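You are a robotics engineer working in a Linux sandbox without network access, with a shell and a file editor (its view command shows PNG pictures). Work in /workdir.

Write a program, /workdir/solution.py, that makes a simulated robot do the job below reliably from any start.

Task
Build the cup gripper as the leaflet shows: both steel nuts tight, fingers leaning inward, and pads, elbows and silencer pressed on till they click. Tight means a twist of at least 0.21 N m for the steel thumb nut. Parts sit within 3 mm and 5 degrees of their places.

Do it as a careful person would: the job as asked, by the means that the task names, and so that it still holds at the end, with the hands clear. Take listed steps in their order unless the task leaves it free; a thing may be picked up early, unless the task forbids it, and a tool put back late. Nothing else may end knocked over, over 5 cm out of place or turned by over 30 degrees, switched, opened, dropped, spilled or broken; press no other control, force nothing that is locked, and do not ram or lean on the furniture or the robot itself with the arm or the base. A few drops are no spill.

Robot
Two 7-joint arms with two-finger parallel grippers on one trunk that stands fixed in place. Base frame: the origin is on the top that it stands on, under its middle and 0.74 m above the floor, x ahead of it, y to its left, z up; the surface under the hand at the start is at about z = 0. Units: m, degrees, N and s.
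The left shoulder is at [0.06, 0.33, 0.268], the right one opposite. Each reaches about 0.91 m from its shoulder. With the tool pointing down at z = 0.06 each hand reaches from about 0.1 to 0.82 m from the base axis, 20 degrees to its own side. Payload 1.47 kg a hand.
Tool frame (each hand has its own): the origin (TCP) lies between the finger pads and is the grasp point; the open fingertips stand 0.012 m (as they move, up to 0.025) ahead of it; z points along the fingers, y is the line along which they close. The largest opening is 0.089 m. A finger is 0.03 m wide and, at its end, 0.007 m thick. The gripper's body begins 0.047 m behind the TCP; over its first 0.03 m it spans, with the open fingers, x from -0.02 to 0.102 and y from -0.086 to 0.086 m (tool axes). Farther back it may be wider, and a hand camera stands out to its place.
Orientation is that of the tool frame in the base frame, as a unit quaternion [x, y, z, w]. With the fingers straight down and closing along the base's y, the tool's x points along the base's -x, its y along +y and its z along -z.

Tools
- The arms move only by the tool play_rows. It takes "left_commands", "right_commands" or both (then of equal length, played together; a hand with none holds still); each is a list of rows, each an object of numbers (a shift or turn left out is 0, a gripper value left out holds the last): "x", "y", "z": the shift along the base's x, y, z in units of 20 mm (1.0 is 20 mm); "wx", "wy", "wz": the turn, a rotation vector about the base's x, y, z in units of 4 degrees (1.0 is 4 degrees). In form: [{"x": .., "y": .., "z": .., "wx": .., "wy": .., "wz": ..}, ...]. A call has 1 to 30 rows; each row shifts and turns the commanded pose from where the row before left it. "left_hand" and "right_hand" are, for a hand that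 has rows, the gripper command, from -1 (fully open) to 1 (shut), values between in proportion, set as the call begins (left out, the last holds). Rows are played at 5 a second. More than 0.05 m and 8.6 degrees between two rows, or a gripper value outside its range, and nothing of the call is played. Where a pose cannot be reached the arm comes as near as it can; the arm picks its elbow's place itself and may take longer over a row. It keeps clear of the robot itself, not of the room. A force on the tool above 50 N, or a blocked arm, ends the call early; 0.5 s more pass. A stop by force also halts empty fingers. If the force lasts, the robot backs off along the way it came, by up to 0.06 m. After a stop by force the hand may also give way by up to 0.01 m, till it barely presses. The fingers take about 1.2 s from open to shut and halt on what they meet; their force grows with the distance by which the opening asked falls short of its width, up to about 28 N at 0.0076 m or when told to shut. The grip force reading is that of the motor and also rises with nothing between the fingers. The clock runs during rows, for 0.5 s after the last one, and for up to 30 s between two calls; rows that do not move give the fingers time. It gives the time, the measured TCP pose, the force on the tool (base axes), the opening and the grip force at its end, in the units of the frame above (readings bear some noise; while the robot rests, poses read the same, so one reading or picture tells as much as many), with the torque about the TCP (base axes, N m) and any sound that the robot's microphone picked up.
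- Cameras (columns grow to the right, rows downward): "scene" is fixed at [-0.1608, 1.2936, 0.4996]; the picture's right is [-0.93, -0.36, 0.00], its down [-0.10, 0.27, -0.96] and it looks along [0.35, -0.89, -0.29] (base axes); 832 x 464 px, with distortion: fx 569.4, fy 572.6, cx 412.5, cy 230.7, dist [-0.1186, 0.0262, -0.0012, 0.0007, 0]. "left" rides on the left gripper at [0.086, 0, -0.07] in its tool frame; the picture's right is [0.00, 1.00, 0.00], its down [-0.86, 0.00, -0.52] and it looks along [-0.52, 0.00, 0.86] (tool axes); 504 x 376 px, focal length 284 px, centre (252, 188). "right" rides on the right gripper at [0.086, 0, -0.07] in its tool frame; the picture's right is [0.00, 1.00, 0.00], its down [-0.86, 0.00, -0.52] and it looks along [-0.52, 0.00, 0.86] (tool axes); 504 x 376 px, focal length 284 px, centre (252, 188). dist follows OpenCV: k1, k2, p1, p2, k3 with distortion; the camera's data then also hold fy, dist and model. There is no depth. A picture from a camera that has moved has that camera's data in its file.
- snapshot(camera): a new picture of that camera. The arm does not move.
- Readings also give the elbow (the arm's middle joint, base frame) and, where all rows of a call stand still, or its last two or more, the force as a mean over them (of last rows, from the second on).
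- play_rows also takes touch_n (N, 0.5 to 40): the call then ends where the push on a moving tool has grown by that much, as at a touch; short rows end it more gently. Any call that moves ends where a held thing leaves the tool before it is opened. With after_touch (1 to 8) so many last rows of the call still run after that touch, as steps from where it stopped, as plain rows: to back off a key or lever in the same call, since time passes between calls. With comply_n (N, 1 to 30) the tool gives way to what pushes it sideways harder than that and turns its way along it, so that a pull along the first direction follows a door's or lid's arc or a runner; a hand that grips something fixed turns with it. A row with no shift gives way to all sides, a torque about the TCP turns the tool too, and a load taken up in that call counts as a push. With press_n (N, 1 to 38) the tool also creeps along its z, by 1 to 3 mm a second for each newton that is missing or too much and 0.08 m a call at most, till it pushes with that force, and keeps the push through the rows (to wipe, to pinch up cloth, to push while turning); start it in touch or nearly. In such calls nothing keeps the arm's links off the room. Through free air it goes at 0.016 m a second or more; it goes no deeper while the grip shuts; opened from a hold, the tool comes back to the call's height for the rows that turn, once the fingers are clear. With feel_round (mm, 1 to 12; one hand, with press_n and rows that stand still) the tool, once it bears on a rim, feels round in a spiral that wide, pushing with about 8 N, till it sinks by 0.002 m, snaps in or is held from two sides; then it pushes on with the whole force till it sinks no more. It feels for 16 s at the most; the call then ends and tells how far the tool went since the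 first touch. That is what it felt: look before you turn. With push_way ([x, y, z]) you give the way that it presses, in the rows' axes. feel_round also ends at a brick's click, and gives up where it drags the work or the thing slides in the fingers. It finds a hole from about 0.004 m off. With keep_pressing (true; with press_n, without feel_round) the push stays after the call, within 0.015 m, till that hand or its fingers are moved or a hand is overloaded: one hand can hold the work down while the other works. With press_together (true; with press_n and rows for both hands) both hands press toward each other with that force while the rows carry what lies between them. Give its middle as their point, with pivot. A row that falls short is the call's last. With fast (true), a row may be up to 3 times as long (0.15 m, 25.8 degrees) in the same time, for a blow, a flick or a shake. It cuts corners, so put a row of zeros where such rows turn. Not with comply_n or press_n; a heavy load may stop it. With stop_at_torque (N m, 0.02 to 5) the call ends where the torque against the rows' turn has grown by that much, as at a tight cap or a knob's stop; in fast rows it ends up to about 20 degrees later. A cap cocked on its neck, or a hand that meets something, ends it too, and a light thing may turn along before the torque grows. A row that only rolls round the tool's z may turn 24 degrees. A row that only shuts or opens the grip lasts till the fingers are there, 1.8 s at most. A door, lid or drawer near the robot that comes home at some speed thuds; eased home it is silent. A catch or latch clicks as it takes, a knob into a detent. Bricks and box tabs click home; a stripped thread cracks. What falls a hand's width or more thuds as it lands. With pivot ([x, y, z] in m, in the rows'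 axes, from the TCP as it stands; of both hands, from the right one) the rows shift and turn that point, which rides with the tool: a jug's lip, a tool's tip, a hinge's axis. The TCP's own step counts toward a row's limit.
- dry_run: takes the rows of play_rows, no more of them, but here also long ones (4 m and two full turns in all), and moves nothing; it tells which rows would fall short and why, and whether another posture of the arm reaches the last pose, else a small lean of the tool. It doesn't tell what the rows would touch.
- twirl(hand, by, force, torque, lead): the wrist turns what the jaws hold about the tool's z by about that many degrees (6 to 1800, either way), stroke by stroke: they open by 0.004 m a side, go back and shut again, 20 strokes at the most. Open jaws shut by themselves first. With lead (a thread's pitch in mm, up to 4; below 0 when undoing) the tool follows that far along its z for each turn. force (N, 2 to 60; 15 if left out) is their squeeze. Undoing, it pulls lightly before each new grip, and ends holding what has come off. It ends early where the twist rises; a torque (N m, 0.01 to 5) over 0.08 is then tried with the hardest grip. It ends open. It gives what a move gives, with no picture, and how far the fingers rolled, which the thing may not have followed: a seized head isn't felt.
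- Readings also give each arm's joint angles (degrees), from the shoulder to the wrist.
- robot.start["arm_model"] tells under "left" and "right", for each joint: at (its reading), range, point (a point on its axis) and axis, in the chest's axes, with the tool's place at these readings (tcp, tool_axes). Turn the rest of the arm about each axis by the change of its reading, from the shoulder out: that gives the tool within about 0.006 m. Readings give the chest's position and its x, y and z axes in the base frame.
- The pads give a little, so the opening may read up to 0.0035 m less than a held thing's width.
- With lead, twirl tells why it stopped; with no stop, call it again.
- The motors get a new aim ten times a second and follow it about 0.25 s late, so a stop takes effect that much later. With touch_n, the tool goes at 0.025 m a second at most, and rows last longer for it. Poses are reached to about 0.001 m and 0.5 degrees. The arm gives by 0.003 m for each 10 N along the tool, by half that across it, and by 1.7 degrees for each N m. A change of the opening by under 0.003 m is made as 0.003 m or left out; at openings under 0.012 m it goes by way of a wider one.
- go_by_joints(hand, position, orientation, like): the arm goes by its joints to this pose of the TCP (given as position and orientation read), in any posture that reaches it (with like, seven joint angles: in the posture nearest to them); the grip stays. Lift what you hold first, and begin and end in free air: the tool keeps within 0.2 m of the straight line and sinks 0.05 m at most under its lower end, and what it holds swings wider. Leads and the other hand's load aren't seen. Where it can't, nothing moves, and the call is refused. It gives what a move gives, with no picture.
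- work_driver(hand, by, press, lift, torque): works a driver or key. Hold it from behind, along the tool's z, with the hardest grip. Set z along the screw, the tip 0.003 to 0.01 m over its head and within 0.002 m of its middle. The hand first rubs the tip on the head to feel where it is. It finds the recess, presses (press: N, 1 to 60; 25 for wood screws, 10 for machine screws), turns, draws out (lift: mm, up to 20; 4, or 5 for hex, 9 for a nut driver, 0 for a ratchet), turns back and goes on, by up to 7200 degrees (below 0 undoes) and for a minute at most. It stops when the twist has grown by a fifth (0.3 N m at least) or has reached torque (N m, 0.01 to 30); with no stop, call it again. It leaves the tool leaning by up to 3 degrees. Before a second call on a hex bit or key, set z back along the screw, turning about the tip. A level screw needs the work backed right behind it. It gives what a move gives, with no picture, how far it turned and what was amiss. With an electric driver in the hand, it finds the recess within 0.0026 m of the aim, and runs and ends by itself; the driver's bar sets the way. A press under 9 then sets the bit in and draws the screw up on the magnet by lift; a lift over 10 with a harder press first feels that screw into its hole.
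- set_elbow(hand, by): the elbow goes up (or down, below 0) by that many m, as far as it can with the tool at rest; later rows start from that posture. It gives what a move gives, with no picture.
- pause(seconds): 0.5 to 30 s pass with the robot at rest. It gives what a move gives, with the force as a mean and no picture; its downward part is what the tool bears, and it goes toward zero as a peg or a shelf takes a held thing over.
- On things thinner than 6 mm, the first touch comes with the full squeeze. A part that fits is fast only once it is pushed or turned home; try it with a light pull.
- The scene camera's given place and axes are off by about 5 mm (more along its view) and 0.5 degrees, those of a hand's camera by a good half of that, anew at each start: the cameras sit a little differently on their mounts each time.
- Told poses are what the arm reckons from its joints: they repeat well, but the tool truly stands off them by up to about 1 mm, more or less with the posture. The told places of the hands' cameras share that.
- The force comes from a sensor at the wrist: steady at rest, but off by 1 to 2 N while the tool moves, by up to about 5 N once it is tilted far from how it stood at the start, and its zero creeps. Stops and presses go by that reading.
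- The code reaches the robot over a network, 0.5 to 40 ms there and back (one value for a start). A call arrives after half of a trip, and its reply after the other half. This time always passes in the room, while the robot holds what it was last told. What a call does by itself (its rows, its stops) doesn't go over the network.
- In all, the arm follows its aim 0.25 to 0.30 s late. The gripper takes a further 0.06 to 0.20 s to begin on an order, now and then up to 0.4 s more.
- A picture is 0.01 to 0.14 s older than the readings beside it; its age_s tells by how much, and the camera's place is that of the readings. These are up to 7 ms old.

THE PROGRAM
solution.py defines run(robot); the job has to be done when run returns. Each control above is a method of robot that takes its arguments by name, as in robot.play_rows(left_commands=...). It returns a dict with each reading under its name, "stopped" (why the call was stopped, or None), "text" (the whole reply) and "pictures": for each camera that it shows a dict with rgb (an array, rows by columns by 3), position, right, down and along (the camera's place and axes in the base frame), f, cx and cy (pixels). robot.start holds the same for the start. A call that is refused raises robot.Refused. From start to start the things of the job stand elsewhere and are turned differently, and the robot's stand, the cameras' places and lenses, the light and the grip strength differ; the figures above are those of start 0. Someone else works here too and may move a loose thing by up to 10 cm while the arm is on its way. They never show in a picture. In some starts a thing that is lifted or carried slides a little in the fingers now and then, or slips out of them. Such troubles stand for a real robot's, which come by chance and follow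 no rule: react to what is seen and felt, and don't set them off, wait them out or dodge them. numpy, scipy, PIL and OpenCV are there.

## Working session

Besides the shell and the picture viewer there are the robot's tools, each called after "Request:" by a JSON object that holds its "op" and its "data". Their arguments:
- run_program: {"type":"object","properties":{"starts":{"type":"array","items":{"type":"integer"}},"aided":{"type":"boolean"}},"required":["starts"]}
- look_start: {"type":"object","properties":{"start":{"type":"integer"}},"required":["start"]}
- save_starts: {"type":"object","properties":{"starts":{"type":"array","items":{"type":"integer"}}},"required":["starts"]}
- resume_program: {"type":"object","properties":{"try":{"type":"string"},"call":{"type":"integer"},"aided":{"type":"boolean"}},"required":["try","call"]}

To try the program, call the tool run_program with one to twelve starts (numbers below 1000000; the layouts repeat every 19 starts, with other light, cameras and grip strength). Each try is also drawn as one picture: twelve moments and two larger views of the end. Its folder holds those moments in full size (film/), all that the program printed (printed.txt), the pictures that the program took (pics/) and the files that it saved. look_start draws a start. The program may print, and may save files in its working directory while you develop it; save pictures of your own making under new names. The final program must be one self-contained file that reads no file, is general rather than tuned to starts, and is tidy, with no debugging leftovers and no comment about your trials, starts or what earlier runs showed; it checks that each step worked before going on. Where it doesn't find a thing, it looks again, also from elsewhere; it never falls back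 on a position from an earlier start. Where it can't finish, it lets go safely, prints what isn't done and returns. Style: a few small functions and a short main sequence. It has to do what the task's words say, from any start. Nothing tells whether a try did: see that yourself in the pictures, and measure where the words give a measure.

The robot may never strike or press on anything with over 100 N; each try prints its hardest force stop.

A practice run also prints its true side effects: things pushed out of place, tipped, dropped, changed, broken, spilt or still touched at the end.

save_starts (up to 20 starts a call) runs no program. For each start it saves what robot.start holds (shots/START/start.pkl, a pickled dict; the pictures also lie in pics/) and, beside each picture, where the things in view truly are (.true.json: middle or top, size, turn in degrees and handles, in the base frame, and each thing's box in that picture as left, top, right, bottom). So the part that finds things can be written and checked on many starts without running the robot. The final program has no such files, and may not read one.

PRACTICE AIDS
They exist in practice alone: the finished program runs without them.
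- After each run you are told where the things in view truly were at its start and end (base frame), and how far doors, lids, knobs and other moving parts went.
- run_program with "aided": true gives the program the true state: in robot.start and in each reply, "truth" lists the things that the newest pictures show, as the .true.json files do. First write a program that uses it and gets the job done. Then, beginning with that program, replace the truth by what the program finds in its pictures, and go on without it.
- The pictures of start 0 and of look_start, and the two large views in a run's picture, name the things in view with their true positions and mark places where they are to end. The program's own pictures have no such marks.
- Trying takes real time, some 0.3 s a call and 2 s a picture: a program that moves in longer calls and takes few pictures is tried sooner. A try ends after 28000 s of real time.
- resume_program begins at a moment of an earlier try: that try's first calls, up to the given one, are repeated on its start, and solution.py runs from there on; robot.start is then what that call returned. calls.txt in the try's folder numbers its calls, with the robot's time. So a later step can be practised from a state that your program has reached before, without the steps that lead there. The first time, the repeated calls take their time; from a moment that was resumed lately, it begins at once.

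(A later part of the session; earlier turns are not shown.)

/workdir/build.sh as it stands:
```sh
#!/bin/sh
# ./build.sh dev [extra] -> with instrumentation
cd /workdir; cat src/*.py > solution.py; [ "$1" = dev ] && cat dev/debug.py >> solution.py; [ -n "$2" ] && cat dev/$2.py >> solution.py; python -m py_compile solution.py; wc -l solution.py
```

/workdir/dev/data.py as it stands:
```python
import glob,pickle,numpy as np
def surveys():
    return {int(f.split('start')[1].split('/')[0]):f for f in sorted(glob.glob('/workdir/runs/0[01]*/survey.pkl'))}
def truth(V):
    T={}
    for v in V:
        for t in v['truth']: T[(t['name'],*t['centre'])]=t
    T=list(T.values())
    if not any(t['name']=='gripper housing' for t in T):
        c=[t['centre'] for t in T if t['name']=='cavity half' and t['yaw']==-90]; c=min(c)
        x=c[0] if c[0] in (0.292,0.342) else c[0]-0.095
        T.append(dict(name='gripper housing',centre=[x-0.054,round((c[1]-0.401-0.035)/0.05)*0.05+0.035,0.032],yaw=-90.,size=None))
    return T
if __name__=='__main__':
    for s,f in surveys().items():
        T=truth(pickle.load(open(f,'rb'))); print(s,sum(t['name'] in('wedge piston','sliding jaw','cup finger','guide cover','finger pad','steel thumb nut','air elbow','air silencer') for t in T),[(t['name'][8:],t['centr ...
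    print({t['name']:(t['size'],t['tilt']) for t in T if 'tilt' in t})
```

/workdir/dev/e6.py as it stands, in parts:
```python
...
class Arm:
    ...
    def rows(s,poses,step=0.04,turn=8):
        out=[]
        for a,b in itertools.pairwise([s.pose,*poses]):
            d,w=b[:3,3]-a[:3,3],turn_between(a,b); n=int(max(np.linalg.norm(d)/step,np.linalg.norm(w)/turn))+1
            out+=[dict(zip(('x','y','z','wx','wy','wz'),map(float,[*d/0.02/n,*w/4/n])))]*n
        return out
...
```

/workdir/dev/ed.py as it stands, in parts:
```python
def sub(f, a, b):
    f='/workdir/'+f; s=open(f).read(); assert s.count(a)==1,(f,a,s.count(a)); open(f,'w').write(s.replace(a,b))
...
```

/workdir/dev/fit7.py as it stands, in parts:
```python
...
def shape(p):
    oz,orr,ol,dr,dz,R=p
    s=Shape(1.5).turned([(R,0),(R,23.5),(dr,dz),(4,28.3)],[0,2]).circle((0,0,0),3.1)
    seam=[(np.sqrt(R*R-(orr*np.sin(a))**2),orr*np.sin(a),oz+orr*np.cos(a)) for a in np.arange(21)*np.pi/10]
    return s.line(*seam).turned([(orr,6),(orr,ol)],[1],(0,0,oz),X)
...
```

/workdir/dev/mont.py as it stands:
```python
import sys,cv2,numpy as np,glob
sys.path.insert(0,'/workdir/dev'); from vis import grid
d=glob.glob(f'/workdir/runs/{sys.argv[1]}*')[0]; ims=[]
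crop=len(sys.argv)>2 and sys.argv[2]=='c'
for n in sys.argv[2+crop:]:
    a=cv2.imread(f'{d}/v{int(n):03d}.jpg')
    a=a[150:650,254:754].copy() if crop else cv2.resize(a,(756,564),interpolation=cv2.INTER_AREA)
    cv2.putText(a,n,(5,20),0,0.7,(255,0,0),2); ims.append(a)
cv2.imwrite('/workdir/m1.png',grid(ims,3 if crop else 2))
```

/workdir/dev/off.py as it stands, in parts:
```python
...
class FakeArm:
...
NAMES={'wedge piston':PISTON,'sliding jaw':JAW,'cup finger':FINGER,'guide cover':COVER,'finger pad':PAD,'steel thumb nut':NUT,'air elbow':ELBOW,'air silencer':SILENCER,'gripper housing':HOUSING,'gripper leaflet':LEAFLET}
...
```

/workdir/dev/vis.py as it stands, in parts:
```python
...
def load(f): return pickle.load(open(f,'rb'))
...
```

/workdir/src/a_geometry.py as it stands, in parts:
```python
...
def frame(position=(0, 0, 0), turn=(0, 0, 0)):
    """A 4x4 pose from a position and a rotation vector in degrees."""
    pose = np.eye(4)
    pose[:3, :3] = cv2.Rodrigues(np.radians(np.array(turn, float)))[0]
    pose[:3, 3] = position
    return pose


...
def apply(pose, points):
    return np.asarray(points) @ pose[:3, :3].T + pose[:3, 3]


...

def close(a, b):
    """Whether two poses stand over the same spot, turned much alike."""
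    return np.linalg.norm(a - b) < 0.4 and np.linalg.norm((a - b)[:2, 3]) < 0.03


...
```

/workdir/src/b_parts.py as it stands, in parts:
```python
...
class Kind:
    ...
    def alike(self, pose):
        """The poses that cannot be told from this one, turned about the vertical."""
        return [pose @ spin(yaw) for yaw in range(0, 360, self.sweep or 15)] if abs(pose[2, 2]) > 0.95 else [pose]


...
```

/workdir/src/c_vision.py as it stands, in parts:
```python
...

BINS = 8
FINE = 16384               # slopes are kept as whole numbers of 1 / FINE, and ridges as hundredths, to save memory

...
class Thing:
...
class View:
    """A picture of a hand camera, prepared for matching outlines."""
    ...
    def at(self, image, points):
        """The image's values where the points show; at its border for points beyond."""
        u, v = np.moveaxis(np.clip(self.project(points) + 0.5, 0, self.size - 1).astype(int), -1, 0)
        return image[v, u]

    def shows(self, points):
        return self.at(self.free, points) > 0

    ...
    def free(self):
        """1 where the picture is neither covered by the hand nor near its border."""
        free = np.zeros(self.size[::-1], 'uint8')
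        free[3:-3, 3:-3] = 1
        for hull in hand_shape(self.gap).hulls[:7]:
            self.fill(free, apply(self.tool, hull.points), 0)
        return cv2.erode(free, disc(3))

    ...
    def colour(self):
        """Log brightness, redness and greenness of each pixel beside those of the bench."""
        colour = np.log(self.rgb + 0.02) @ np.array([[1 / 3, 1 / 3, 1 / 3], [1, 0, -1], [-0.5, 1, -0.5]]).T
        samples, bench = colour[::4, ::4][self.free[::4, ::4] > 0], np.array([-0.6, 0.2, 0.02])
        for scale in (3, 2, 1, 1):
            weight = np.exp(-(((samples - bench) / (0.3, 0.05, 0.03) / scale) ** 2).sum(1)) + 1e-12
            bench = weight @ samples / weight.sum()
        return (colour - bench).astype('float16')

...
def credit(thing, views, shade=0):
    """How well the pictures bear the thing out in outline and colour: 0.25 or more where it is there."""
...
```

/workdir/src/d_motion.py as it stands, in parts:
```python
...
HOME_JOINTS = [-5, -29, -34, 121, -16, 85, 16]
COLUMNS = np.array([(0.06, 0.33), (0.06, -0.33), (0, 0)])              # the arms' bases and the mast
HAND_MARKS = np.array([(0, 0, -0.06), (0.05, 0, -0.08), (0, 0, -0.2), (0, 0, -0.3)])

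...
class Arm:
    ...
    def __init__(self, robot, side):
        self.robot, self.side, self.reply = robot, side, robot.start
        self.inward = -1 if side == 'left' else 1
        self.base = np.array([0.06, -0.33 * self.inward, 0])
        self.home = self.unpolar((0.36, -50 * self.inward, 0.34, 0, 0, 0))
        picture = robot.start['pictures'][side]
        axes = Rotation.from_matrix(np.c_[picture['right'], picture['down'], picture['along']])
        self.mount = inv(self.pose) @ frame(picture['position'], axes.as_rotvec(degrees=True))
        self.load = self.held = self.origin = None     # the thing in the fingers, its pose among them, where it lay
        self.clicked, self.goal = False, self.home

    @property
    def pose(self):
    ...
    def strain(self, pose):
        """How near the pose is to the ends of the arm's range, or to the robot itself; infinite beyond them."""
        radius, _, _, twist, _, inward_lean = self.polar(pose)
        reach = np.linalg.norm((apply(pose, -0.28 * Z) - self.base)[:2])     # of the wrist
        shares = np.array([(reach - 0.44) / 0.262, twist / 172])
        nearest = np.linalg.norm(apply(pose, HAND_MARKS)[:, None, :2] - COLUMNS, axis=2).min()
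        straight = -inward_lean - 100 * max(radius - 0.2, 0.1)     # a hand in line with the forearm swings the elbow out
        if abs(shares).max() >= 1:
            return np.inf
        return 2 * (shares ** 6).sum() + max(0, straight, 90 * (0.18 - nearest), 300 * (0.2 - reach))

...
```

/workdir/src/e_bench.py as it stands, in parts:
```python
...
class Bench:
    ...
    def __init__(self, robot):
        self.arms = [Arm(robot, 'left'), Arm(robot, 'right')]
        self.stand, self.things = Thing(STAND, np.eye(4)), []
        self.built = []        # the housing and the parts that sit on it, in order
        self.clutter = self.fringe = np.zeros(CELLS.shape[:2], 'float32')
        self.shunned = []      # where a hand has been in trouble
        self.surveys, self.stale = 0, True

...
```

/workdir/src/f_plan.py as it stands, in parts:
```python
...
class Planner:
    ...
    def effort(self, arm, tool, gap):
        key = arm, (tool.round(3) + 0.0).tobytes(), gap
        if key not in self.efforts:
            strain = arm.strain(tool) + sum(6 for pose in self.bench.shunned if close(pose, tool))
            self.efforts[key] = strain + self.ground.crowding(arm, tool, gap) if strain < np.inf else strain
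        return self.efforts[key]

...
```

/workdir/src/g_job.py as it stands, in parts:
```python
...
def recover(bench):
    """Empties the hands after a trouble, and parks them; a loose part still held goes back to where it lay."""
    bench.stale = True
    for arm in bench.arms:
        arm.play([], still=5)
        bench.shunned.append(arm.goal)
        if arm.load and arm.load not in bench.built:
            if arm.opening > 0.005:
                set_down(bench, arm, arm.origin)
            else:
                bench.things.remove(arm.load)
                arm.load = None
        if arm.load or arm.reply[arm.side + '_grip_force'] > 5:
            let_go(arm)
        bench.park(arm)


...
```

Request:
{"op": "run_program", "data": {"starts": [46,47,48,49,50,51,52,53]}}

```text
start 46: the program ran to its end; ended at 1246 s after 570 calls; force stops 0; side effects: none; picture: runs/026_start46/film.png
truly, at the start (base frame, m): wedge piston middle [0.3, 0.289, 0.024], turned 124.0 degrees; sliding jaw middle [0.37, -0.145, 0.021], turned 9.0 degrees; cup finger middle [0.293, -0.263, 0.038], turned -10.0 degrees; sliding jaw middle [0.215, -0.288, 0.021], turned 114.0 degrees; cup finger middle [0.167, -0.053, 0.038], turned 77.0 degrees; guide cover middle [0.354, 0.106, 0.006], turned -84.0 degrees; finger pad middle [0.257, -0.192, 0.013], turned 77.0 degrees; finger pad middle [0.304, -0.054, 0.013], turned -160.0 degrees; air elbow middle [0.355, 0.292, 0.007], turned 53.0 degrees; steel thumb nut middle [0.231, -0.063, 0.011], turned -57.0 degrees; air elbow middle [0.442, 0.275, 0.007], turned 103.0 degrees; air silencer middle [0.343, 0.368, 0.01], turned 121.0 degrees; cavity half middle [0.387, 0.536, 0.044], turned -90.0 degrees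; gripper leaflet middle [0.563, 0.024, 0.133], turned -91.0 degrees; cavity half middle [0.387, 0.612, 0.044], turned 90.0 degrees; cavity half middle [0.292, 0.536, 0.044], turned -90.0 degrees
truly, at the end (base frame, m): wedge piston middle [0.257, 0.135, 0.03], turned 109.0 degrees; sliding jaw middle [0.256, 0.094, 0.045], turned -90.0 degrees; cup finger middle [0.256, 0.091, 0.092], turned -89.0 degrees; sliding jaw middle [0.257, 0.176, 0.045], turned 90.0 degrees; cup finger middle [0.257, 0.178, 0.092], turned 90.0 degrees; guide cover middle [0.256, 0.135, 0.042], turned -90.0 degrees; finger pad middle [0.257, 0.17, 0.125], turned 92.0 degrees; finger pad middle [0.256, 0.1, 0.125], turned -143.0 degrees; steel thumb nut middle [0.257, 0.235, 0.058], turned -61.0 degrees; air elbow middle [0.203, 0.087, 0.03], turned -90.0 degrees; steel thumb nut middle [0.257, 0.035, 0.058], turned -95.0 degrees; air elbow middle [0.203, 0.183, 0.03], turned -90.0 degrees; air silencer middle [0.207, 0.135, 0.034], turned -162.0 degrees; cavity half middle [0.292, 0.612, 0.044], turned 90.0 degrees; cavity half middle [0.292, 0.536, 0.044], turned -90.0 degrees; cavity half middle [0.387, 0.612, 0.044], turned 90.0 degrees
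The gripper is built.

start 47: the program ran to its end; ended at 1189 s after 575 calls; force stops 0; side effects: none; picture: runs/026_start47/film.png
truly, at the start (base frame, m): wedge piston middle [0.471, 0.205, 0.024], turned -70.0 degrees; sliding jaw middle [0.262, -0.19, 0.021], turned -97.0 degrees; cup finger middle [0.383, -0.102, 0.038], turned -78.0 degrees; sliding jaw middle [0.369, -0.249, 0.021], turned -47.0 degrees; cup finger middle [0.176, -0.252, 0.038], turned -45.0 degrees; guide cover middle [0.348, 0.084, 0.006], turned 98.0 degrees; finger pad middle [0.485, -0.345, 0.013], turned -132.0 degrees; finger pad middle [0.227, -0.327, 0.013], turned 113.0 degrees; steel thumb nut middle [0.381, -0.402, 0.011], turned 61.0 degrees; air elbow middle [0.202, -0.168, 0.007], turned 60.0 degrees; steel thumb nut middle [0.106, -0.171, 0.011], turned -126.0 degrees; air elbow middle [0.147, -0.011, 0.007], turned 107.0 degrees; air silencer middle [0.323, 0.303, 0.01], turned 12.0 degrees; gripper leaflet middle [0.565, -0.091, 0.133], turned -87.0 degrees; gripper housing middle [0.238, 0.035, 0.032], turned -90.0 degrees; cavity half middle [0.387, 0.437, 0.044], turned -90.0 degrees
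truly, at the end (base frame, m): wedge piston middle [0.257, 0.035, 0.03], turned -115.0 degrees; sliding jaw middle [0.257, -0.005, 0.045], turned -90.0 degrees; cup finger middle [0.257, -0.007, 0.092], turned -90.0 degrees; sliding jaw middle [0.257, 0.076, 0.045], turned 90.0 degrees; cup finger middle [0.257, 0.078, 0.092], turned 92.0 degrees; guide cover middle [0.257, 0.035, 0.042], turned 90.0 degrees; finger pad middle [0.257, 0.001, 0.125], turned 17.0 degrees; finger pad middle [0.257, 0.07, 0.125], turned 84.0 degrees; steel thumb nut middle [0.257, -0.065, 0.058], turned 24.0 degrees; air elbow middle [0.203, -0.013, 0.03], turned -90.0 degrees; steel thumb nut middle [0.257, 0.135, 0.058], turned -129.0 degrees; air elbow middle [0.203, 0.083, 0.03], turned -90.0 degrees; air silencer middle [0.207, 0.035, 0.034], turned -104.0 degrees; core pin middle [0.357, 0.675, 0.072], turned -90.0 degrees; guide bush middle [0.357, 0.625, 0.05], turned -90.0 degrees; core pin middle [0.357, 0.725, 0.072], turned -90.0 degrees
The gripper is built.

start 48: the program ran to its end; ended at 1367 s after 624 calls; force stops 0; side effects: none; picture: runs/026_start48/film.png
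truly, at the start (base frame, m): wedge piston middle [0.366, 0.156, 0.024], turned 62.0 degrees; sliding jaw middle [0.195, -0.176, 0.021], turned 155.0 degrees; cup finger middle [0.215, -0.406, 0.038], turned -124.0 degrees; sliding jaw middle [0.467, -0.391, 0.021], turned 31.0 degrees; cup finger middle [0.122, -0.237, 0.038], turned -66.0 degrees; guide cover middle [0.348, -0.001, 0.006], turned -89.0 degrees; finger pad middle [0.153, -0.109, 0.013], turned 52.0 degrees; finger pad middle [0.416, -0.117, 0.013], turned -173.0 degrees; steel thumb nut middle [0.368, -0.178, 0.011], turned 28.0 degrees; air elbow middle [0.252, 0.146, 0.007], turned 121.0 degrees; steel thumb nut middle [0.329, -0.354, 0.011], turned 113.0 degrees; air elbow middle [0.184, 0.19, 0.007], turned -169.0 degrees; air silencer middle [0.108, 0.016, 0.01], turned -122.0 degrees; gripper leaflet middle [0.565, -0.022, 0.133], turned -90.0 degrees; gripper housing middle [0.238, -0.015, 0.032], turned -90.0 degrees; cavity half middle [0.387, 0.387, 0.044], turned -90.0 degrees
truly, at the end (base frame, m): wedge piston middle [0.257, -0.015, 0.03], turned 33.0 degrees; sliding jaw middle [0.257, -0.055, 0.045], turned -90.0 degrees; cup finger middle [0.257, -0.057, 0.092], turned -90.0 degrees; sliding jaw middle [0.257, 0.026, 0.045], turned 90.0 degrees; cup finger middle [0.257, 0.029, 0.092], turned 91.0 degrees; guide cover middle [0.257, -0.015, 0.042], turned -90.0 degrees; finger pad middle [0.257, -0.049, 0.125], turned 68.0 degrees; finger pad middle [0.257, 0.02, 0.125], turned -171.0 degrees; steel thumb nut middle [0.257, -0.115, 0.058], turned 40.0 degrees; air elbow middle [0.203, -0.063, 0.03], turned -89.0 degrees; steel thumb nut middle [0.257, 0.085, 0.058], turned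 153.0 degrees; air elbow middle [0.203, 0.033, 0.03], turned -89.0 degrees; air silencer middle [0.207, -0.015, 0.034], turned -101.0 degrees; core pin middle [0.357, 0.625, 0.072], turned -90.0 degrees; core pin middle [0.357, 0.675, 0.072], turned -90.0 degrees; guide bush middle [0.357, 0.575, 0.05], turned -90.0 degrees
The gripper is built.

start 49: the program ran to its end; ended at 1391 s after 633 calls; force stops 0; side effects: none; picture: runs/026_start49/film.png
truly, at the start (base frame, m): wedge piston middle [0.397, 0.245, 0.024], turned 24.0 degrees; sliding jaw middle [0.031, -0.205, 0.021], turned -50.0 degrees; cup finger middle [0.253, -0.261, 0.038], turned -91.0 degrees; sliding jaw middle [0.138, -0.006, 0.021], turned -136.0 degrees; cup finger middle [0.1, 0.079, 0.038], turned -57.0 degrees; guide cover middle [0.343, 0.011, 0.006], turned 94.0 degrees; finger pad middle [0.295, -0.215, 0.013], turned -117.0 degrees; finger pad middle [0.238, -0.12, 0.013], turned 97.0 degrees; steel thumb nut middle [0.347, -0.225, 0.011], turned 30.0 degrees; air elbow middle [0.24, 0.234, 0.007], turned 67.0 degrees; steel thumb nut middle [0.425, -0.025, 0.011], turned 23.0 degrees; air elbow middle [0.448, 0.311, 0.007], turned -39.0 degrees; air silencer middle [0.316, 0.227, 0.01], turned 4.0 degrees; cavity half middle [0.387, 0.437, 0.044], turned -90.0 degrees; cavity half middle [0.387, 0.512, 0.044], turned 90.0 degrees; gripper leaflet middle [0.57, -0.019, 0.133], turned -92.0 degrees
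truly, at the end (base frame, m): wedge piston middle [0.257, 0.035, 0.03], turned -1.0 degrees; sliding jaw middle [0.257, 0.076, 0.045], turned 90.0 degrees; cup finger middle [0.257, -0.008, 0.092], turned -91.0 degrees; sliding jaw middle [0.257, -0.005, 0.045], turned -90.0 degrees; cup finger middle [0.257, 0.079, 0.092], turned 90.0 degrees; guide cover middle [0.257, 0.035, 0.042], turned 90.0 degrees; finger pad middle [0.257, 0.07, 0.125], turned -147.0 degrees; finger pad middle [0.257, 0.001, 0.125], turned 111.0 degrees; steel thumb nut middle [0.257, 0.135, 0.058], turned 55.0 degrees; air elbow middle [0.203, 0.083, 0.03], turned -90.0 degrees; steel thumb nut middle [0.257, -0.065, 0.058], turned 1.0 degrees; air elbow middle [0.203, -0.013, 0.03], turned -90.0 degrees; air silencer middle [0.207, 0.035, 0.034], turned -76.0 degrees; core pin middle [0.357, 0.675, 0.072], turned -90.0 degrees; guide bush middle [0.357, 0.625, 0.05], turned -90.0 degrees; core pin middle [0.357, 0.725, 0.072], turned -90.0 degrees
piston: the piston is not where it was
The gripper is built.

start 50: the program ran to its end; ended at 1173 s after 551 calls; force stops 0; side effects: none; picture: runs/026_start50/film.png
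truly, at the start (base frame, m): wedge piston middle [0.428, 0.289, 0.024], turned 176.0 degrees; sliding jaw middle [0.14, -0.077, 0.021], turned 54.0 degrees; cup finger middle [0.372, 0.111, 0.038], turned -153.0 degrees; sliding jaw middle [0.274, -0.227, 0.021], turned 14.0 degrees; cup finger middle [0.187, -0.227, 0.038], turned 87.0 degrees; guide cover middle [0.387, -0.145, 0.006], turned -87.0 degrees; finger pad middle [0.573, -0.355, 0.013], turned -98.0 degrees; finger pad middle [0.297, -0.441, 0.013], turned -135.0 degrees; steel thumb nut middle [0.362, -0.34, 0.011], turned 20.0 degrees; air elbow middle [0.133, 0.017, 0.007], turned -130.0 degrees; steel thumb nut middle [0.47, -0.089, 0.011], turned 49.0 degrees; air elbow middle [0.412, 0.022, 0.007], turned 49.0 degrees; air silencer middle [0.125, 0.161, 0.01], turned 29.0 degrees; gripper leaflet middle [0.611, -0.054, 0.133], turned -90.0 degrees; gripper housing middle [0.288, -0.015, 0.032], turned -90.0 degrees; cavity half middle [0.342, 0.387, 0.044], turned -90.0 degrees
truly, at the end (base frame, m): wedge piston middle [0.307, -0.015, 0.03], turned 177.0 degrees; sliding jaw middle [0.307, 0.026, 0.045], turned 90.0 degrees; cup finger middle [0.307, -0.058, 0.092], turned -91.0 degrees; sliding jaw middle [0.307, -0.055, 0.045], turned -90.0 degrees; cup finger middle [0.307, 0.028, 0.092], turned 91.0 degrees; guide cover middle [0.307, -0.015, 0.042], turned -90.0 degrees; finger pad middle [0.307, -0.05, 0.125], turned -39.0 degrees; finger pad middle [0.307, 0.02, 0.125], turned -150.0 degrees; steel thumb nut middle [0.307, 0.085, 0.058], turned 58.0 degrees; air elbow middle [0.253, 0.033, 0.03], turned -90.0 degrees; steel thumb nut middle [0.307, -0.115, 0.058], turned 12.0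 degrees; air elbow middle [0.253, -0.063, 0.03], turned -90.0 degrees; air silencer middle [0.257, -0.015, 0.034], turned -74.0 degrees; core pin middle [0.407, 0.625, 0.072], turned -90.0 degrees; core pin middle [0.407, 0.675, 0.072], turned -90.0 degrees; guide bush middle [0.407, 0.575, 0.05], turned -90.0 degrees
The gripper is built.

start 51: the program ran to its end; ended at 1618 s after 749 calls; force stops 0; side effects: none; picture: runs/026_start51/film.png
truly, at the start (base frame, m): wedge piston middle [0.294, 0.277, 0.024], turned -112.0 degrees; sliding jaw middle [0.069, -0.198, 0.021], turned 151.0 degrees; cup finger middle [0.086, -0.031, 0.038], turned -154.0 degrees; sliding jaw middle [0.215, -0.303, 0.021], turned 118.0 degrees; cup finger middle [0.309, -0.458, 0.038], turned -113.0 degrees; guide cover middle [0.359, 0.084, 0.006], turned -91.0 degrees; finger pad middle [0.298, -0.314, 0.013], turned -79.0 degrees; finger pad middle [0.443, -0.288, 0.013], turned 24.0 degrees; steel thumb nut middle [0.321, -0.228, 0.011], turned 101.0 degrees; air elbow middle [0.076, 0.052, 0.007], turned 22.0 degrees; steel thumb nut middle [0.372, -0.344, 0.011], turned 54.0 degrees; air elbow middle [0.25, 0.206, 0.007], turned -92.0 degrees; air silencer middle [0.204, 0.261, 0.01], turned -12.0 degrees; gripper leaflet middle [0.526, -0.032, 0.133], turned -95.0 degrees; gripper housing middle [0.238, -0.015, 0.032], turned -90.0 degrees; cavity half middle [0.387, 0.386, 0.044], turned -90.0 degrees
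truly, at the end (base frame, m): wedge piston middle [0.257, -0.015, 0.03], turned -111.0 degrees; sliding jaw middle [0.257, 0.024, 0.045], turned 90.0 degrees; cup finger middle [0.257, 0.027, 0.092], turned 90.0 degrees; sliding jaw middle [0.257, -0.055, 0.045], turned -90.0 degrees; cup finger middle [0.257, -0.057, 0.092], turned -90.0 degrees; guide cover middle [0.257, -0.015, 0.042], turned -90.0 degrees; finger pad middle [0.257, -0.049, 0.125], turned -18.0 degrees; finger pad middle [0.257, 0.018, 0.125], turned 175.0 degrees; steel thumb nut middle [0.257, 0.085, 0.058], turned 150.0 degrees; air elbow middle [0.203, 0.033, 0.03], turned -89.0 degrees; steel thumb nut middle [0.257, -0.115, 0.058], turned 77.0 degrees; air elbow middle [0.203, -0.063, 0.03], turned -89.0 degrees; air silencer middle [0.207, -0.015, 0.034], turned -104.0 degrees; core pin middle [0.357, 0.625, 0.072], turned -90.0 degrees; core pin middle [0.357, 0.675, 0.072], turned -90.0 degrees; guide bush middle [0.357, 0.575, 0.05], turned -90.0 degrees
left nut: the nut is not where it was
left finger: stopped in row 9 (left hand): the held thing left the tool; the commanded pose is now the measured one
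The gripper is built.

start 52: the program ran to its end; ended at 1320 s after 600 calls; force stops 0; side effects: none; picture: runs/026_start52/film.png
truly, at the start (base frame, m): wedge piston middle [0.184, -0.036, 0.024], turned -117.0 degrees; sliding jaw middle [0.302, 0.037, 0.021], turned -170.0 degrees; cup finger middle [0.464, -0.5, 0.038], turned -46.0 degrees; sliding jaw middle [0.456, -0.159, 0.021], turned 31.0 degrees; cup finger middle [0.326, -0.363, 0.038], turned -53.0 degrees; guide cover middle [0.426, 0.075, 0.006], turned -107.0 degrees; finger pad middle [0.374, -0.165, 0.013], turned -134.0 degrees; finger pad middle [0.465, -0.407, 0.013], turned 166.0 degrees; steel thumb nut middle [0.464, -0.256, 0.011], turned 106.0 degrees; air elbow middle [0.331, 0.096, 0.007], turned -120.0 degrees; steel thumb nut middle [0.182, -0.176, 0.011], turned 37.0 degrees; air elbow middle [0.174, 0.062, 0.007], turned 137.0 degrees; air silencer middle [0.142, 0.173, 0.01], turned 94.0 degrees; cavity half middle [0.437, 0.287, 0.044], turned -90.0 degrees; cavity half middle [0.342, 0.287, 0.044], turned -90.0 degrees; gripper leaflet middle [0.621, -0.194, 0.133], turned -91.0 degrees
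truly, at the end (base frame, m): wedge piston middle [0.307, -0.115, 0.03], turned -117.0 degrees; sliding jaw middle [0.307, -0.074, 0.045], turned 90.0 degrees; cup finger middle [0.307, -0.159, 0.092], turned -91.0 degrees; sliding jaw middle [0.307, -0.157, 0.045], turned -90.0 degrees; cup finger middle [0.307, -0.072, 0.092], turned 90.0 degrees; guide cover middle [0.306, -0.115, 0.042], turned -90.0 degrees; finger pad middle [0.307, -0.08, 0.125], turned -58.0 degrees; finger pad middle [0.307, -0.151, 0.125], turned -104.0 degrees; steel thumb nut middle [0.307, -0.015, 0.058], turned 100.0 degrees; air elbow middle [0.253, -0.067, 0.03], turned -89.0 degrees; steel thumb nut middle [0.307, -0.215, 0.058], turned -16.0 degrees; air elbow middle [0.253, -0.163, 0.03], turned -89.0 degrees; air silencer middle [0.257, -0.115, 0.034], turned -138.0 degrees; cavity half middle [0.342, 0.362, 0.044], turned 90.0 degrees; mould leaflet middle [0.605, 0.59, 0.133], turned -90.0 degrees; cavity half middle [0.437, 0.362, 0.044], turned 90.0 degrees
cover: stopped in row 3 (left hand): the held thing left the tool; the commanded pose is now the measured one
The gripper is built.

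start 53: the program ran to its end; ended at 1743 s after 795 calls; force stops 0; side effects: none; picture: runs/026_start53/film.png
truly, at the start (base frame, m): wedge piston middle [0.374, 0.3, 0.024], turned 42.0 degrees; sliding jaw middle [0.348, -0.366, 0.021], turned 55.0 degrees; cup finger middle [0.487, -0.229, 0.038], turned -3.0 degrees; sliding jaw middle [0.17, -0.161, 0.021], turned -57.0 degrees; cup finger middle [0.555, -0.288, 0.038], turned -135.0 degrees; guide cover middle [0.441, 0.01, 0.006], turned -85.0 degrees; finger pad middle [0.359, -0.303, 0.013], turned 168.0 degrees; finger pad middle [0.413, -0.187, 0.013], turned -40.0 degrees; air elbow middle [0.28, 0.225, 0.007], turned 7.0 degrees; steel thumb nut middle [0.193, -0.251, 0.011], turned 84.0 degrees; air elbow middle [0.371, 0.017, 0.007], turned -106.0 degrees; air silencer middle [0.362, 0.197, 0.01], turned -2.0 degrees; gripper housing middle [0.288, 0.035, 0.032], turned -90.0 degrees; cavity half middle [0.437, 0.436, 0.044], turned -90.0 degrees; cavity half middle [0.342, 0.436, 0.044], turned -90.0 degrees; gripper leaflet middle [0.608, 0.066, 0.133], turned -85.0 degrees
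truly, at the end (base frame, m): sliding jaw middle [0.307, -0.005, 0.045], turned -90.0 degrees; cup finger middle [0.307, 0.078, 0.092], turned 89.0 degrees; cup finger middle [0.308, -0.007, 0.092], turned -90.0 degrees; guide cover middle [0.308, 0.035, 0.042], turned -90.0 degrees; finger pad middle [0.307, 0.07, 0.125], turned -133.0 degrees; finger pad middle [0.308, 0.001, 0.125], turned -12.0 degrees; steel thumb nut middle [0.307, 0.135, 0.058], turned -38.0 degrees; air elbow middle [0.253, -0.013, 0.03], turned -90.0 degrees; steel thumb nut middle [0.307, -0.065, 0.058], turned 34.0 degrees; air elbow middle [0.253, 0.083, 0.03], turned -90.0 degrees; air silencer middle [0.257, 0.035, 0.034], turned -34.0 degrees; core pin middle [0.407, 0.675, 0.072], turned -90.0 degrees; guide bush middle [0.407, 0.625, 0.05], turned -90.0 degrees; cavity half middle [0.342, 0.512, 0.044], turned 90.0 degrees; core pin middle [0.407, 0.725, 0.072], turned -90.0 degrees; sprue bush middle [0.252, 0.525, 0.015], turned -90.0 degrees
left jaw: the left arm fell short of its aim
left jaw: the left arm fell short of its aim
left nut: the nut is not where it was
The gripper is built.
```

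```bash
cd /workdir; echo; grep -B3 -A1 "TROUBLE" runs/026_start53/log.txt | head -24 | cut -c1-300; echo; for s in 46 47 48 49 50 51 52 53; do echo $s "tight: $(grep -c 'torque asked' runs/026_start$s/log.txt) clicks: $(grep -c -E 'heard.*(snap|click)' runs/026_start$s/log.txt) lowelbow: $(grep ELBOW runs/026_start$s/log.txt | sed 's/.*ELBOW [a-z_]* [a-z]* //' | cut -d']' -f1 | awk -F, '{print $3}' | sort -n | head -1)"; done; grep -h "torque asked" runs/026_start46/log.txt | cut -c1-420
```

```text
[ 247.2 c124]   picked False opening 44.0 [  69   20   15  120   -7   41 -148] elbow
[ 247.2 c128] move jaw [ 102.3 -151.9   20.8] left FINAL w22 pitch 0 skew 0 cost 4.8 pick [ 487.2  -84.8   40.5 -151.2    0.     0. ] place [352.6 -45.5  64.1 -44.6  -0.1  -0.1] 0s 4 dry
[ 252.9 c131]     play_rows {} pos [ 119.9 -170.2   81.4] F [-0.3, -0.5, 0.0] open 0.0361 | left hand out of reach, approached as far as the arm can: row 1 (row 1: the arm would meet the other arm; short by 0.009 m and 0.0 degrees)
[ 252.9 c131] TROUBLE in pick_up the left arm fell short of its aim
[ 255.3 c133]     play_rows {} pos [ 119.9 -170.2   81.2] F [-0.2, -0.5, -0.1] open 0.0361 | left hand out of reach, approached as far as the arm can: row 1 (row 1: the arm would meet the other arm; short by 0.009 m and 0.0 degrees)
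--
[ 343.8 c180] survey hous(288,35 0.66) cove(441,10 0.81) leaf(608,66 0.86) pad(413,-187 0.53) pad(359,-303 0.53) elbo(370,17 0.52) elbo(279,225 0.58) jaw(102,-152 0.55) nut(192,-251 0.45) sile(362,197 0.50) nut(26,-132 0.53) fing(487,-228 0.41) fing(555,-288 0.46)
[ 343.8 c182] move jaw [ 102.1 -152.2   20.7] left FINAL w22 pitch 0 skew 0 cost 3.1 pick [487.6 -84.8  40.4  28.5   0.    0. ] place [351.8 -45.5  63.3 135.4   0.1  -0.1] 0s 2 dry
[ 387.4 c186]     play_rows {} pos [ 133.9 -158.9   91.1] F [-0.1, -0.2, -0.3] open 0.0356 | left hand out of reach, approached as far as the arm can: row 18 (row 18: the arm would meet the other arm; short by 0.005 m and 0.0 degrees)
[ 387.4 c186] TROUBLE in pick_up the left arm fell short of its aim
[ 483.1 c235]   v64 housing 0.64 [ 0.3 -0.1  0.3] [-0.  -0.1  0. ] z -0.3
--
[ 825.7 c345] ===== left nut
[ 825.7 c347] move nut [  26.4 -132.    10.4] left FINAL w30 pitch 0 skew 0 cost 4.1 pick [463.3 -94.2  34.8   3.7  -0.    0. ] place [314.2 -38.2  82.6 -21.9  -0.   -0.1] 0s 2 dry
[ 832.9 c351]   v75 confirm nut False 0.53 [-0.2  0.3 -0.2] [-0. -0. -0.]
[ 832.9 c351] TROUBLE in pick_up the nut is not where it was
[ 931.3 c400]   v93 housing 0.47 [ 0.3 -0.5  0.2] [ 0.  -0.1  0. ] z 0.2

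46 tight: 2 clicks: 5 lowelbow: 
47 tight: 2 clicks: 5 lowelbow: 
48 tight: 2 clicks: 5 lowelbow: 
49 tight: 2 clicks: 5 lowelbow: 
50 tight: 2 clicks: 5 lowelbow: 
51 tight: 2 clicks: 5 lowelbow: 
52 tight: 2 clicks: 5 lowelbow: 
53 tight: 2 clicks: 5 lowelbow: 
[ 497.9 c193]     twirl  pos [255.9  35.4  80.9] F [0.3, 0.3, 0.3] M [-0.04, 0.05, 0.0] open 0.0444 | fingers rolled: 356.0 / strokes: 5 / stopped: the twist at the wrist rose to the torque asked for
[ 693.8 c221]     twirl  pos [256.2 235.1  80.8] F [0.3, 0.1, 0.0] M [-0.04, 0.04, 0.01] open 0.0444 | fingers rolled: 386.0 / strokes: 5 / stopped: the twist at the wrist rose to the torque asked for
```

```bash
cd /workdir && sed -n '/===== left jaw/,/===== cover/p' runs/026_start53/log.txt | cut -c1-220 | grep -v "play_rows {'touch\|housing\|seat\|load" | head -24; python dev/mont.py 026_start53 75 >/dev/null; python - <<'EOF'
import cv2
a=cv2.imread('/workdir/runs/026_start53/v075.jpg'); cv2.imwrite('/workdir/m1.png',cv2.resize(a,None,fx=0.7,fy=0.7))
EOF
```

```text
[ 222.1 c114] ===== left jaw
[ 233.4 c119] move jaw [ 131.5 -179.5   12.4] left stage [140.9 -96.7  17.2] up=False w30 pitch 0 skew 0 cost 13.8 pick [ 503.5  -83.1   26.2 -153.     0.    -0. ] place [457.2 -76.   26.2  46.   -0.    0. ] 1s 2 dry
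[ 247.2 c124]   v28 confirm jaw True 0.55 [-34.6  42.9 -16.6] [ 21.5 109.8  62.5]
[ 247.2 c124]   picked False opening 44.0 [  69   20   15  120   -7   41 -148] elbow
[ 247.2 c128] move jaw [ 102.3 -151.9   20.8] left FINAL w22 pitch 0 skew 0 cost 4.8 pick [ 487.2  -84.8   40.5 -151.2    0.     0. ] place [352.6 -45.5  64.1 -44.6  -0.1  -0.1] 0s 4 dry
[ 252.9 c131]     play_rows {} pos [ 119.9 -170.2   81.4] F [-0.3, -0.5, 0.0] open 0.0361 | left hand out of reach, approached as far as the arm can: row 1 (row 1: the arm would meet the other arm; short by 0.009 m and 0
[ 252.9 c131] TROUBLE in pick_up the left arm fell short of its aim
[ 255.3 c133]     play_rows {} pos [ 119.9 -170.2   81.2] F [-0.2, -0.5, -0.1] open 0.0361 | left hand out of reach, approached as far as the arm can: row 1 (row 1: the arm would meet the other arm; short by 0.009 m and 
[ 256.1 c134]     play_rows {} pos [ 119.9 -170.2   81.2] F [-0.2, -0.5, 0.0] open 0.0361 | left hand out of reach, approached as far as the arm can: row 1 (row 1: the arm would meet the other arm; short by 0.036 m and 0
[ 343.8 c180]   v46 confirm finger False 0.25 [-78.3  38.7  15.1] [-64.9  69.4 -73.3]
[ 343.8 c180] survey hous(288,35 0.66) cove(441,10 0.81) leaf(608,66 0.86) pad(413,-187 0.53) pad(359,-303 0.53) elbo(370,17 0.52) elbo(279,225 0.58) jaw(102,-152 0.55) nut(192,-251 0.45) sile(362,197 0.50) nut(26,-132 0
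[ 343.8 c182] move jaw [ 102.1 -152.2   20.7] left FINAL w22 pitch 0 skew 0 cost 3.1 pick [487.6 -84.8  40.4  28.5   0.    0. ] place [351.8 -45.5  63.3 135.4   0.1  -0.1] 0s 2 dry
[ 387.4 c186]     play_rows {} pos [ 133.9 -158.9   91.1] F [-0.1, -0.2, -0.3] open 0.0356 | left hand out of reach, approached as far as the arm can: row 18 (row 18: the arm would meet the other arm; short by 0.005 m an
[ 387.4 c186] TROUBLE in pick_up the left arm fell short of its aim
[ 483.1 c235] survey hous(288,35 0.64) cove(441,10 0.85) leaf(608,66 0.86) pad(413,-187 0.49) pad(359,-303 0.55) elbo(371,17 0.53) elbo(279,225 0.57) jaw(102,-152 0.52) nut(193,-250 0.45) sile(362,197 0.50) nut(26,-132 0
[ 483.1 c238] move jaw [ 102.3 -152.2   20.4] right stage [ 283.5 -174.     0. ] up=True w30 pitch -20 skew 0 cost 2.1 pick [180.3  75.6  43.5 -41.8  13.3  14.9] place [272.6  35.   43.3  85.  -19.9   1.7] 2s 3 dry
[ 526.6 c243]   v65 confirm jaw True 0.50 [-0.3 -0.2 -0.2] [-0.   0.  -0.4]
[ 538.1 c250]   picked True opening 29.9 [ 40 -35  27 169  26  65  11] elbow
[ 553.0 c258]   release [-0.  -0.6  0.1] [ 26 -10  20 164 -28  35 -50] elbow
[ 565.7 c266] move jaw [ 280.  -176.    20.2] left FINAL w22 pitch 0 skew 0 cost 0.0 pick [551.3 -66.1  40.  -83.9   0.    0. ] place [352.  -45.5  63.7 -44.5   0.1  -0.2] 0s 2 dry
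[ 578.7 c271]   v66 confirm jaw True 0.60 [-0.4  0.2  0.3] [-0.  -0.  -0.1]
[ 590.5 c278]   picked True opening 22.0 [ 46  27  23 108 -14  47 -75] elbow
[ 600.8 c285]   is_on True [ 0.1 -0.5  1. ]
[ 602.9 c287]   release [-0.1  0.7  1. ] [ 30  -5  16 153   3  32 -47] elbow
```

View /workdir/m1.png

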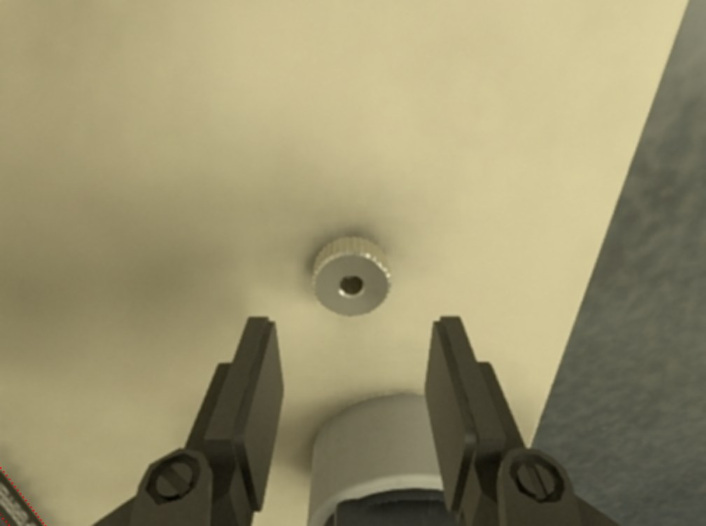

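```bash
cd /workdir && cat > dev/t32.py <<'EOF'
# colour statistics of true parts in close looks
from off import *
import re
KINDS={k.name:k for k in NAMES.values()}; rows=[]
for run in sorted(sum((glob.glob(f'/workdir/runs/{r}*') for r in sys.argv[1:]),[])):
    log=open(run+'/log.txt').read()
    for n,name,ok,score in re.findall(r'v(\d+) confirm (\w+) (\w+) ([\d.]+)',log):
        if float(score)<0.4: continue
        try: d=load(f'{run}/v{int(n):03d}.pkl')
        except Exception: continue
        if d['tool'][2,3]>0.25: continue
        a=FakeArm(d['side']); a.pose=d['tool']; a.opening=d['opening']; a.mount=d['mount']; v=View(a,d['pic']); k=KINDS[name]
        c=[Thing(k,p,s) for nm,p,s in d['things'] if nm==name]
        if ok=='False': c=[Thing(k,frame((*d['tool'][:2,3],0)),float(score))]
        t=min(c,key=lambda t:np.linalg.norm(t.middle-d['tool'][:3,3]))
        pts=apply(t.pose,0.7*k.shape.cloud+0.3*k.shape.middle); col=v.at(v.colour,pts)[v.shows(pts)].astype(float)
        rows.append((credit(t,[v],1),run[-11:],n,name,ok,score,np.median(col,0),np.array(k.colour)))
rows.sort(key=lambda r:r[0]); print(len(rows))
for r in rows[:12]: print(f'{r[0]:.2f}',*r[1:])
EOF
cd dev && OMP_NUM_THREADS=1 python t32.py 025_start38 025_start44 026 022_start3; sed -n '/===== left nut/,/===== sil/p' ../runs/026_start53/log.txt | grep "move\|confirm" | cut -c1-200
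```

```text
226
0.14 026_start53 75 nut False 0.53 [0.2  0.17 0.03] [-0.1  -0.08 -0.02]
0.40 022_start30 35 nut True 0.40 [-0.28 -0.04 -0.  ] [-0.1  -0.08 -0.02]
0.40 025_start38 84 pad True 0.40 [-0.69  1.4   0.08] [-0.5   1.42  0.1 ]
0.40 026_start47 60 pad True 0.40 [-0.73  1.45  0.1 ] [-0.5   1.42  0.1 ]
0.41 022_start35 65 pad True 0.41 [-0.73  1.49  0.1 ] [-0.5   1.42  0.1 ]
0.41 026_start48 53 finger True 0.41 [-0.24 -0.    0.  ] [-0.1  -0.08 -0.02]
0.42 022_start32 19 piston True 0.42 [-0.79  1.38  0.42] [-0.8   1.35  0.41]
0.42 026_start50 63 pad True 0.42 [-0.82  1.42  0.08] [-0.5   1.42  0.1 ]
0.42 026_start49 81 pad True 0.42 [-0.82  1.48  0.1 ] [-0.5   1.42  0.1 ]
0.42 022_start35 28 jaw True 0.42 [ 0.41 -0.19 -0.04] [-0.1  -0.08 -0.02]
0.42 025_start44 62 pad True 0.42 [-0.71  1.45  0.1 ] [-0.5   1.42  0.1 ]
0.42 025_start38 37 nut True 0.42 [ 0.18 -0.1  -0.02] [-0.1  -0.08 -0.02]
[ 825.7 c347] move nut [  26.4 -132.    10.4] left FINAL w30 pitch 0 skew 0 cost 4.1 pick [463.3 -94.2  34.8   3.7  -0.    0. ] place [314.2 -38.2  82.6 -21.9  -0.   -0.1] 0s 2 dry
[ 832.9 c351]   v75 confirm nut False 0.53 [-0.2  0.3 -0.2] [-0. -0. -0.]
[ 931.3 c402] move nut [  26.5 -131.6   10.2] left FINAL w30 pitch 0 skew 0 cost 4.1 pick [462.8 -94.2  34.6 -26.3   0.    0. ] place [314.6 -38.3  82.8  -6.8   0.1  -0.1] 0s 2 dry
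[ 975.5 c407]   v94 confirm nut True 0.52 [-0.1  0.1 -0.2] [ 0. -0. -0.]
```

```bash
cd /workdir && cat > /tmp/e5.py <<'EOF'
exec(open('/workdir/dev/ed.py').read())
f='src/c_vision.py'
sub(f, """        samples, bench = colour[::4, ::4][self.free[::4, ::4] > 0], np.array([-0.6, 0.2, 0.02])
        for scale in (3, 2, 1, 1):
""", """        samples = np.r_[self.at(colour, BENCH_POINTS)[self.shows(BENCH_POINTS)], [BENCH_COLOUR]]
        bench = np.median(samples, axis=0)
        for scale in (2, 1, 1):
""")
sub(f, "BINS = 8\n", "BENCH_POINTS = np.mgrid[0:0.5:0.008, -0.9:0.9:0.008, :1].reshape(3, -1).T\nBENCH_COLOUR = -0.6, 0.2, 0.02\nBINS = 8                   # directions of edges\n")
sub('src/f_plan.py', "strain = arm.strain(tool) + sum(6 for pose in self.bench.shunned if close(pose, tool))", "strain = arm.strain(tool) + sum(3 + 3 * close(pose, tool) for pose in arm.shunned if apart(pose, tool) < 0.03)")
sub('src/a_geometry.py', '''def close(a, b):
    """Whether two poses stand over the same spot, turned much alike."""
    return np.linalg.norm(a - b) < 0.4 and np.linalg.norm((a - b)[:2, 3]) < 0.03
''', '''def apart(a, b):
    """The level distance between two poses."""
    return np.linalg.norm((a - b)[:2, 3])


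def close(a, b):
    """Whether two poses stand over the same spot, turned much alike."""
    return np.linalg.norm(a - b) < 0.4 and apart(a, b) < 0.03
''')
sub('src/e_bench.py', "        self.shunned = []      # where a hand has been in trouble\n", "")
sub('src/d_motion.py', "        self.clicked, self.goal = False, self.home\n", "        self.clicked, self.goal = False, self.home\n        self.shunned = []                              # the goals that have brought it trouble\n")
sub('src/g_job.py', "bench.shunned.append(arm.goal)", "arm.shunned.append(arm.goal)")
sub('src/d_motion.py', "COLUMNS = np.array([(0.06, 0.33), (0.06, -0.33), (0, 0)])              # the arms' bases and the mast\n", "")
sub('src/d_motion.py', """        nearest = np.linalg.norm(apply(pose, HAND_MARKS)[:, None, :2] - COLUMNS, axis=2).min()
""", """        columns = np.array([self.base, self.base * (1, -1, 1), (0, 0, 0)])      # its own base, the other's and the mast
        crowded = ((0.18, 0.21, 0.18) - np.linalg.norm((apply(pose, HAND_MARKS)[:, None] - columns)[..., :2], axis=2)).max()
""")
sub('src/d_motion.py', "90 * (0.18 - nearest)", "90 * crowded")
EOF
python /tmp/e5.py; export OMP_NUM_THREADS=1 OPENBLAS_NUM_THREADS=1; (cd dev; python t32.py 025_start38 025_start44 026 022_start3 | head -4);  (python dev/t29.py 0 > /tmp/a.txt 2>&1 & python dev/t29.py 1 > /tmp/b.txt 2>&1; wait); cat /tmp/a.txt /tmp/b.txt | cut -c1-200 | awk '{printf "%s %s %s %s %s | ", $1,$4,$6,$8,$9}'
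```

```text
226
0.40 022_start30 35 nut True 0.40 [-0.29 -0.05 -0.01] [-0.1  -0.08 -0.02]
0.40 025_start38 84 pad True 0.40 [-0.74  1.41  0.08] [-0.5   1.42  0.1 ]
0.40 026_start47 60 pad True 0.40 [-0.72  1.45  0.1 ] [-0.5   1.42  0.1 ]
0 [] [] [(0.41, 'nut'), | 20 [] [] [(0.46, 'nut'), | 23 [] [] [(0.38, 'finger'), | 25 [] [] [(0.46, 'nut'), | 27 [] [] [(0.48, 'nut'), | 29 [] [] [(0.38, 'nut'), | 31 [] [] [(0.52, 'silencer'), | 33 [] [] [(0.38, 'finger'), | 35 [] [] [(0.43, 'elbow'), | 37 [] [] [(0.47, 'nut'), | 2 [] [] [(0.42, 'nut'), | 22 [] [] [(0.32, 'finger'), | 24 [] [] [(0.44, 'nut'), | 26 ['leaflet'] [] [(0.42, 'nut'), | 28 [] [] [(0.46, 'nut'), | 30 [] [] [(0.44, 'nut'), | 32 [] [] [(0.46, 'finger'), | 34 [] [] [(0.51, 'nut'), | 36 [] [] [(0.45, 'finger'), | 
```

```bash
cd /workdir && for s in 46 47 48 49 50 51 52 53; do echo $s $(grep "done True" runs/026_start$s/log.txt | grep "jaw\|finger\|pad" | sed 's/.*True //; s/ [0-9.]* \[/[/; s/yaw.*//; s/right /r/; s/left /l/' | awk -F'[' '{split($2,a," "); printf "%s %s; ", $1, a[2]}'); done; sed -n '/===== cover/,/===== right nut/p' runs/026_start52/log.txt | cut -c1-230 | head -30
```

```text
46 rjaw -0.9; ljaw 1.1; rfinger -1.6; lfinger 1.5; rpad -0.5; lpad -0.;
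47 rjaw -0.6; ljaw 1.8; rfinger -0.9; lfinger 1.3; rpad 0.5; lpad -0.8;
48 rjaw -1.8; ljaw 2.3; rfinger 1.1; lfinger 2.; rpad -1.4; lpad 1.;
49 rjaw -0.3; ljaw 1.8; rfinger -1.8; lfinger 0.1; rpad -0.1; lpad 0.1;
50 rjaw -1.5; ljaw 0.1; rfinger 0.5; lfinger 0.9; rpad -0.; lpad 0.9;
51 rjaw -0.5; ljaw 1.9; rfinger 1.3; lfinger 0.4; rpad 0.1; lpad -0.3;
52 rjaw -1.4; ljaw -0.1; rfinger -1.9; lfinger 0.8; rpad -1.3; lpad 1.1;
53 rjaw -2.1; ljaw 1.; rfinger 0.6; lfinger 0.7; rpad 0.8; lpad 0.6;
[ 241.6 c130] ===== cover
[ 241.6 c132] move cover [426.1  76.1   6.3] left FINAL w56 pitch 0 skew 0 cost 0.0 pick [445.5 -34.7  24.5 -72.6   0.    0. ] place [508.5 -61.   60.3 -28.9   0.   -0.1] 0s 2 dry
[ 247.3 c136]   v29 confirm cover True 0.81 [-0.3 -0.6  0.4] [ 0.1 -0.   0. ]
[ 257.8 c143]     play_rows {} pos [425.2  75.2  69.7] F [0.0, 0.0, -0.3] open 0.0239 | stopped in row 3 (left hand): the held thing left the tool; the commanded pose is now the measured one
[ 257.8 c143] TROUBLE in pick_up stopped in row 3 (left hand): the held thing left the tool; the commanded pose is now the measured one
[ 353.4 c195]   v47 housing 0.61 [ 0.6  0.  -0.3] [ 0.1 -0.1 -0.1] z -0.1
[ 353.4 c195] survey hous(288,-115 0.61) leaf(606,590 0.85) leaf(622,-193 0.84) pad(374,-164 0.50) pad(466,-407 0.56) elbo(331,96 0.57) elbo(175,62 0.51) nut(182,-176 0.48) nut(464,-256 0.41) fing(326,-363 0.51) sile(142,173 0.46)
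[ 353.4 c197] move cover [426.2  75.8   6. ] right FINAL w56 pitch 0 skew 0 cost 0.0 pick [546.6  47.9  24.2  24.4  -0.    0. ] place [327.9  41.   60.   49.1  -0.   -0.1] 0s 2 dry
[ 394.4 c202]   v48 confirm cover True 0.78 [-0.6  0.4  1.2] [ 0.  -0.   0.1]
[ 404.6 c209]   picked True opening 56.0 [ 30  27  19 110 -12  45 -16] elbow
[ 408.4 c211]   v49 load 0.62 [-0.  -0.  -0.7] [-0.   0.   0.1]
[ 408.4 c211]   v49 housing 0.75 [-0.9  0.2  0.1] [-0.1  0.2  0. ] z 0.0
[ 408.4 c211]   seat [ 306.5 -114.5   36. ] parent 0.75
[ 415.4 c216]     play_rows {'touch_n': 4} pos [ 306.4 -113.7   61.9] F [0.9, 0.3, -3.6] open 0.056 | stopped in row 10 (right hand): the force on the tool changed by as much as was asked; the commanded pose now lies on the row's 
[ 415.4 c216]   is_on True [-0.1  0.3  2. ]
[ 415.4 c216]   release [-0.1  0.3  2. ] [ 21  -8  21 158   6  30 -54] elbow
[ 418.7 c220]   v50 housing 0.50 [ 0.2 -0.4  0. ] [-0.   0.   0.2] z 0.0
[ 418.7 c220]   done True cover 0.62 [-0.3  0.8  2.2] yaw -0.1
[ 418.7 c220] ===== right nut
```

```bash
cd /workdir && ./build.sh dev && cp -r src /tmp/src_027
```

```text
1567 solution.py
```

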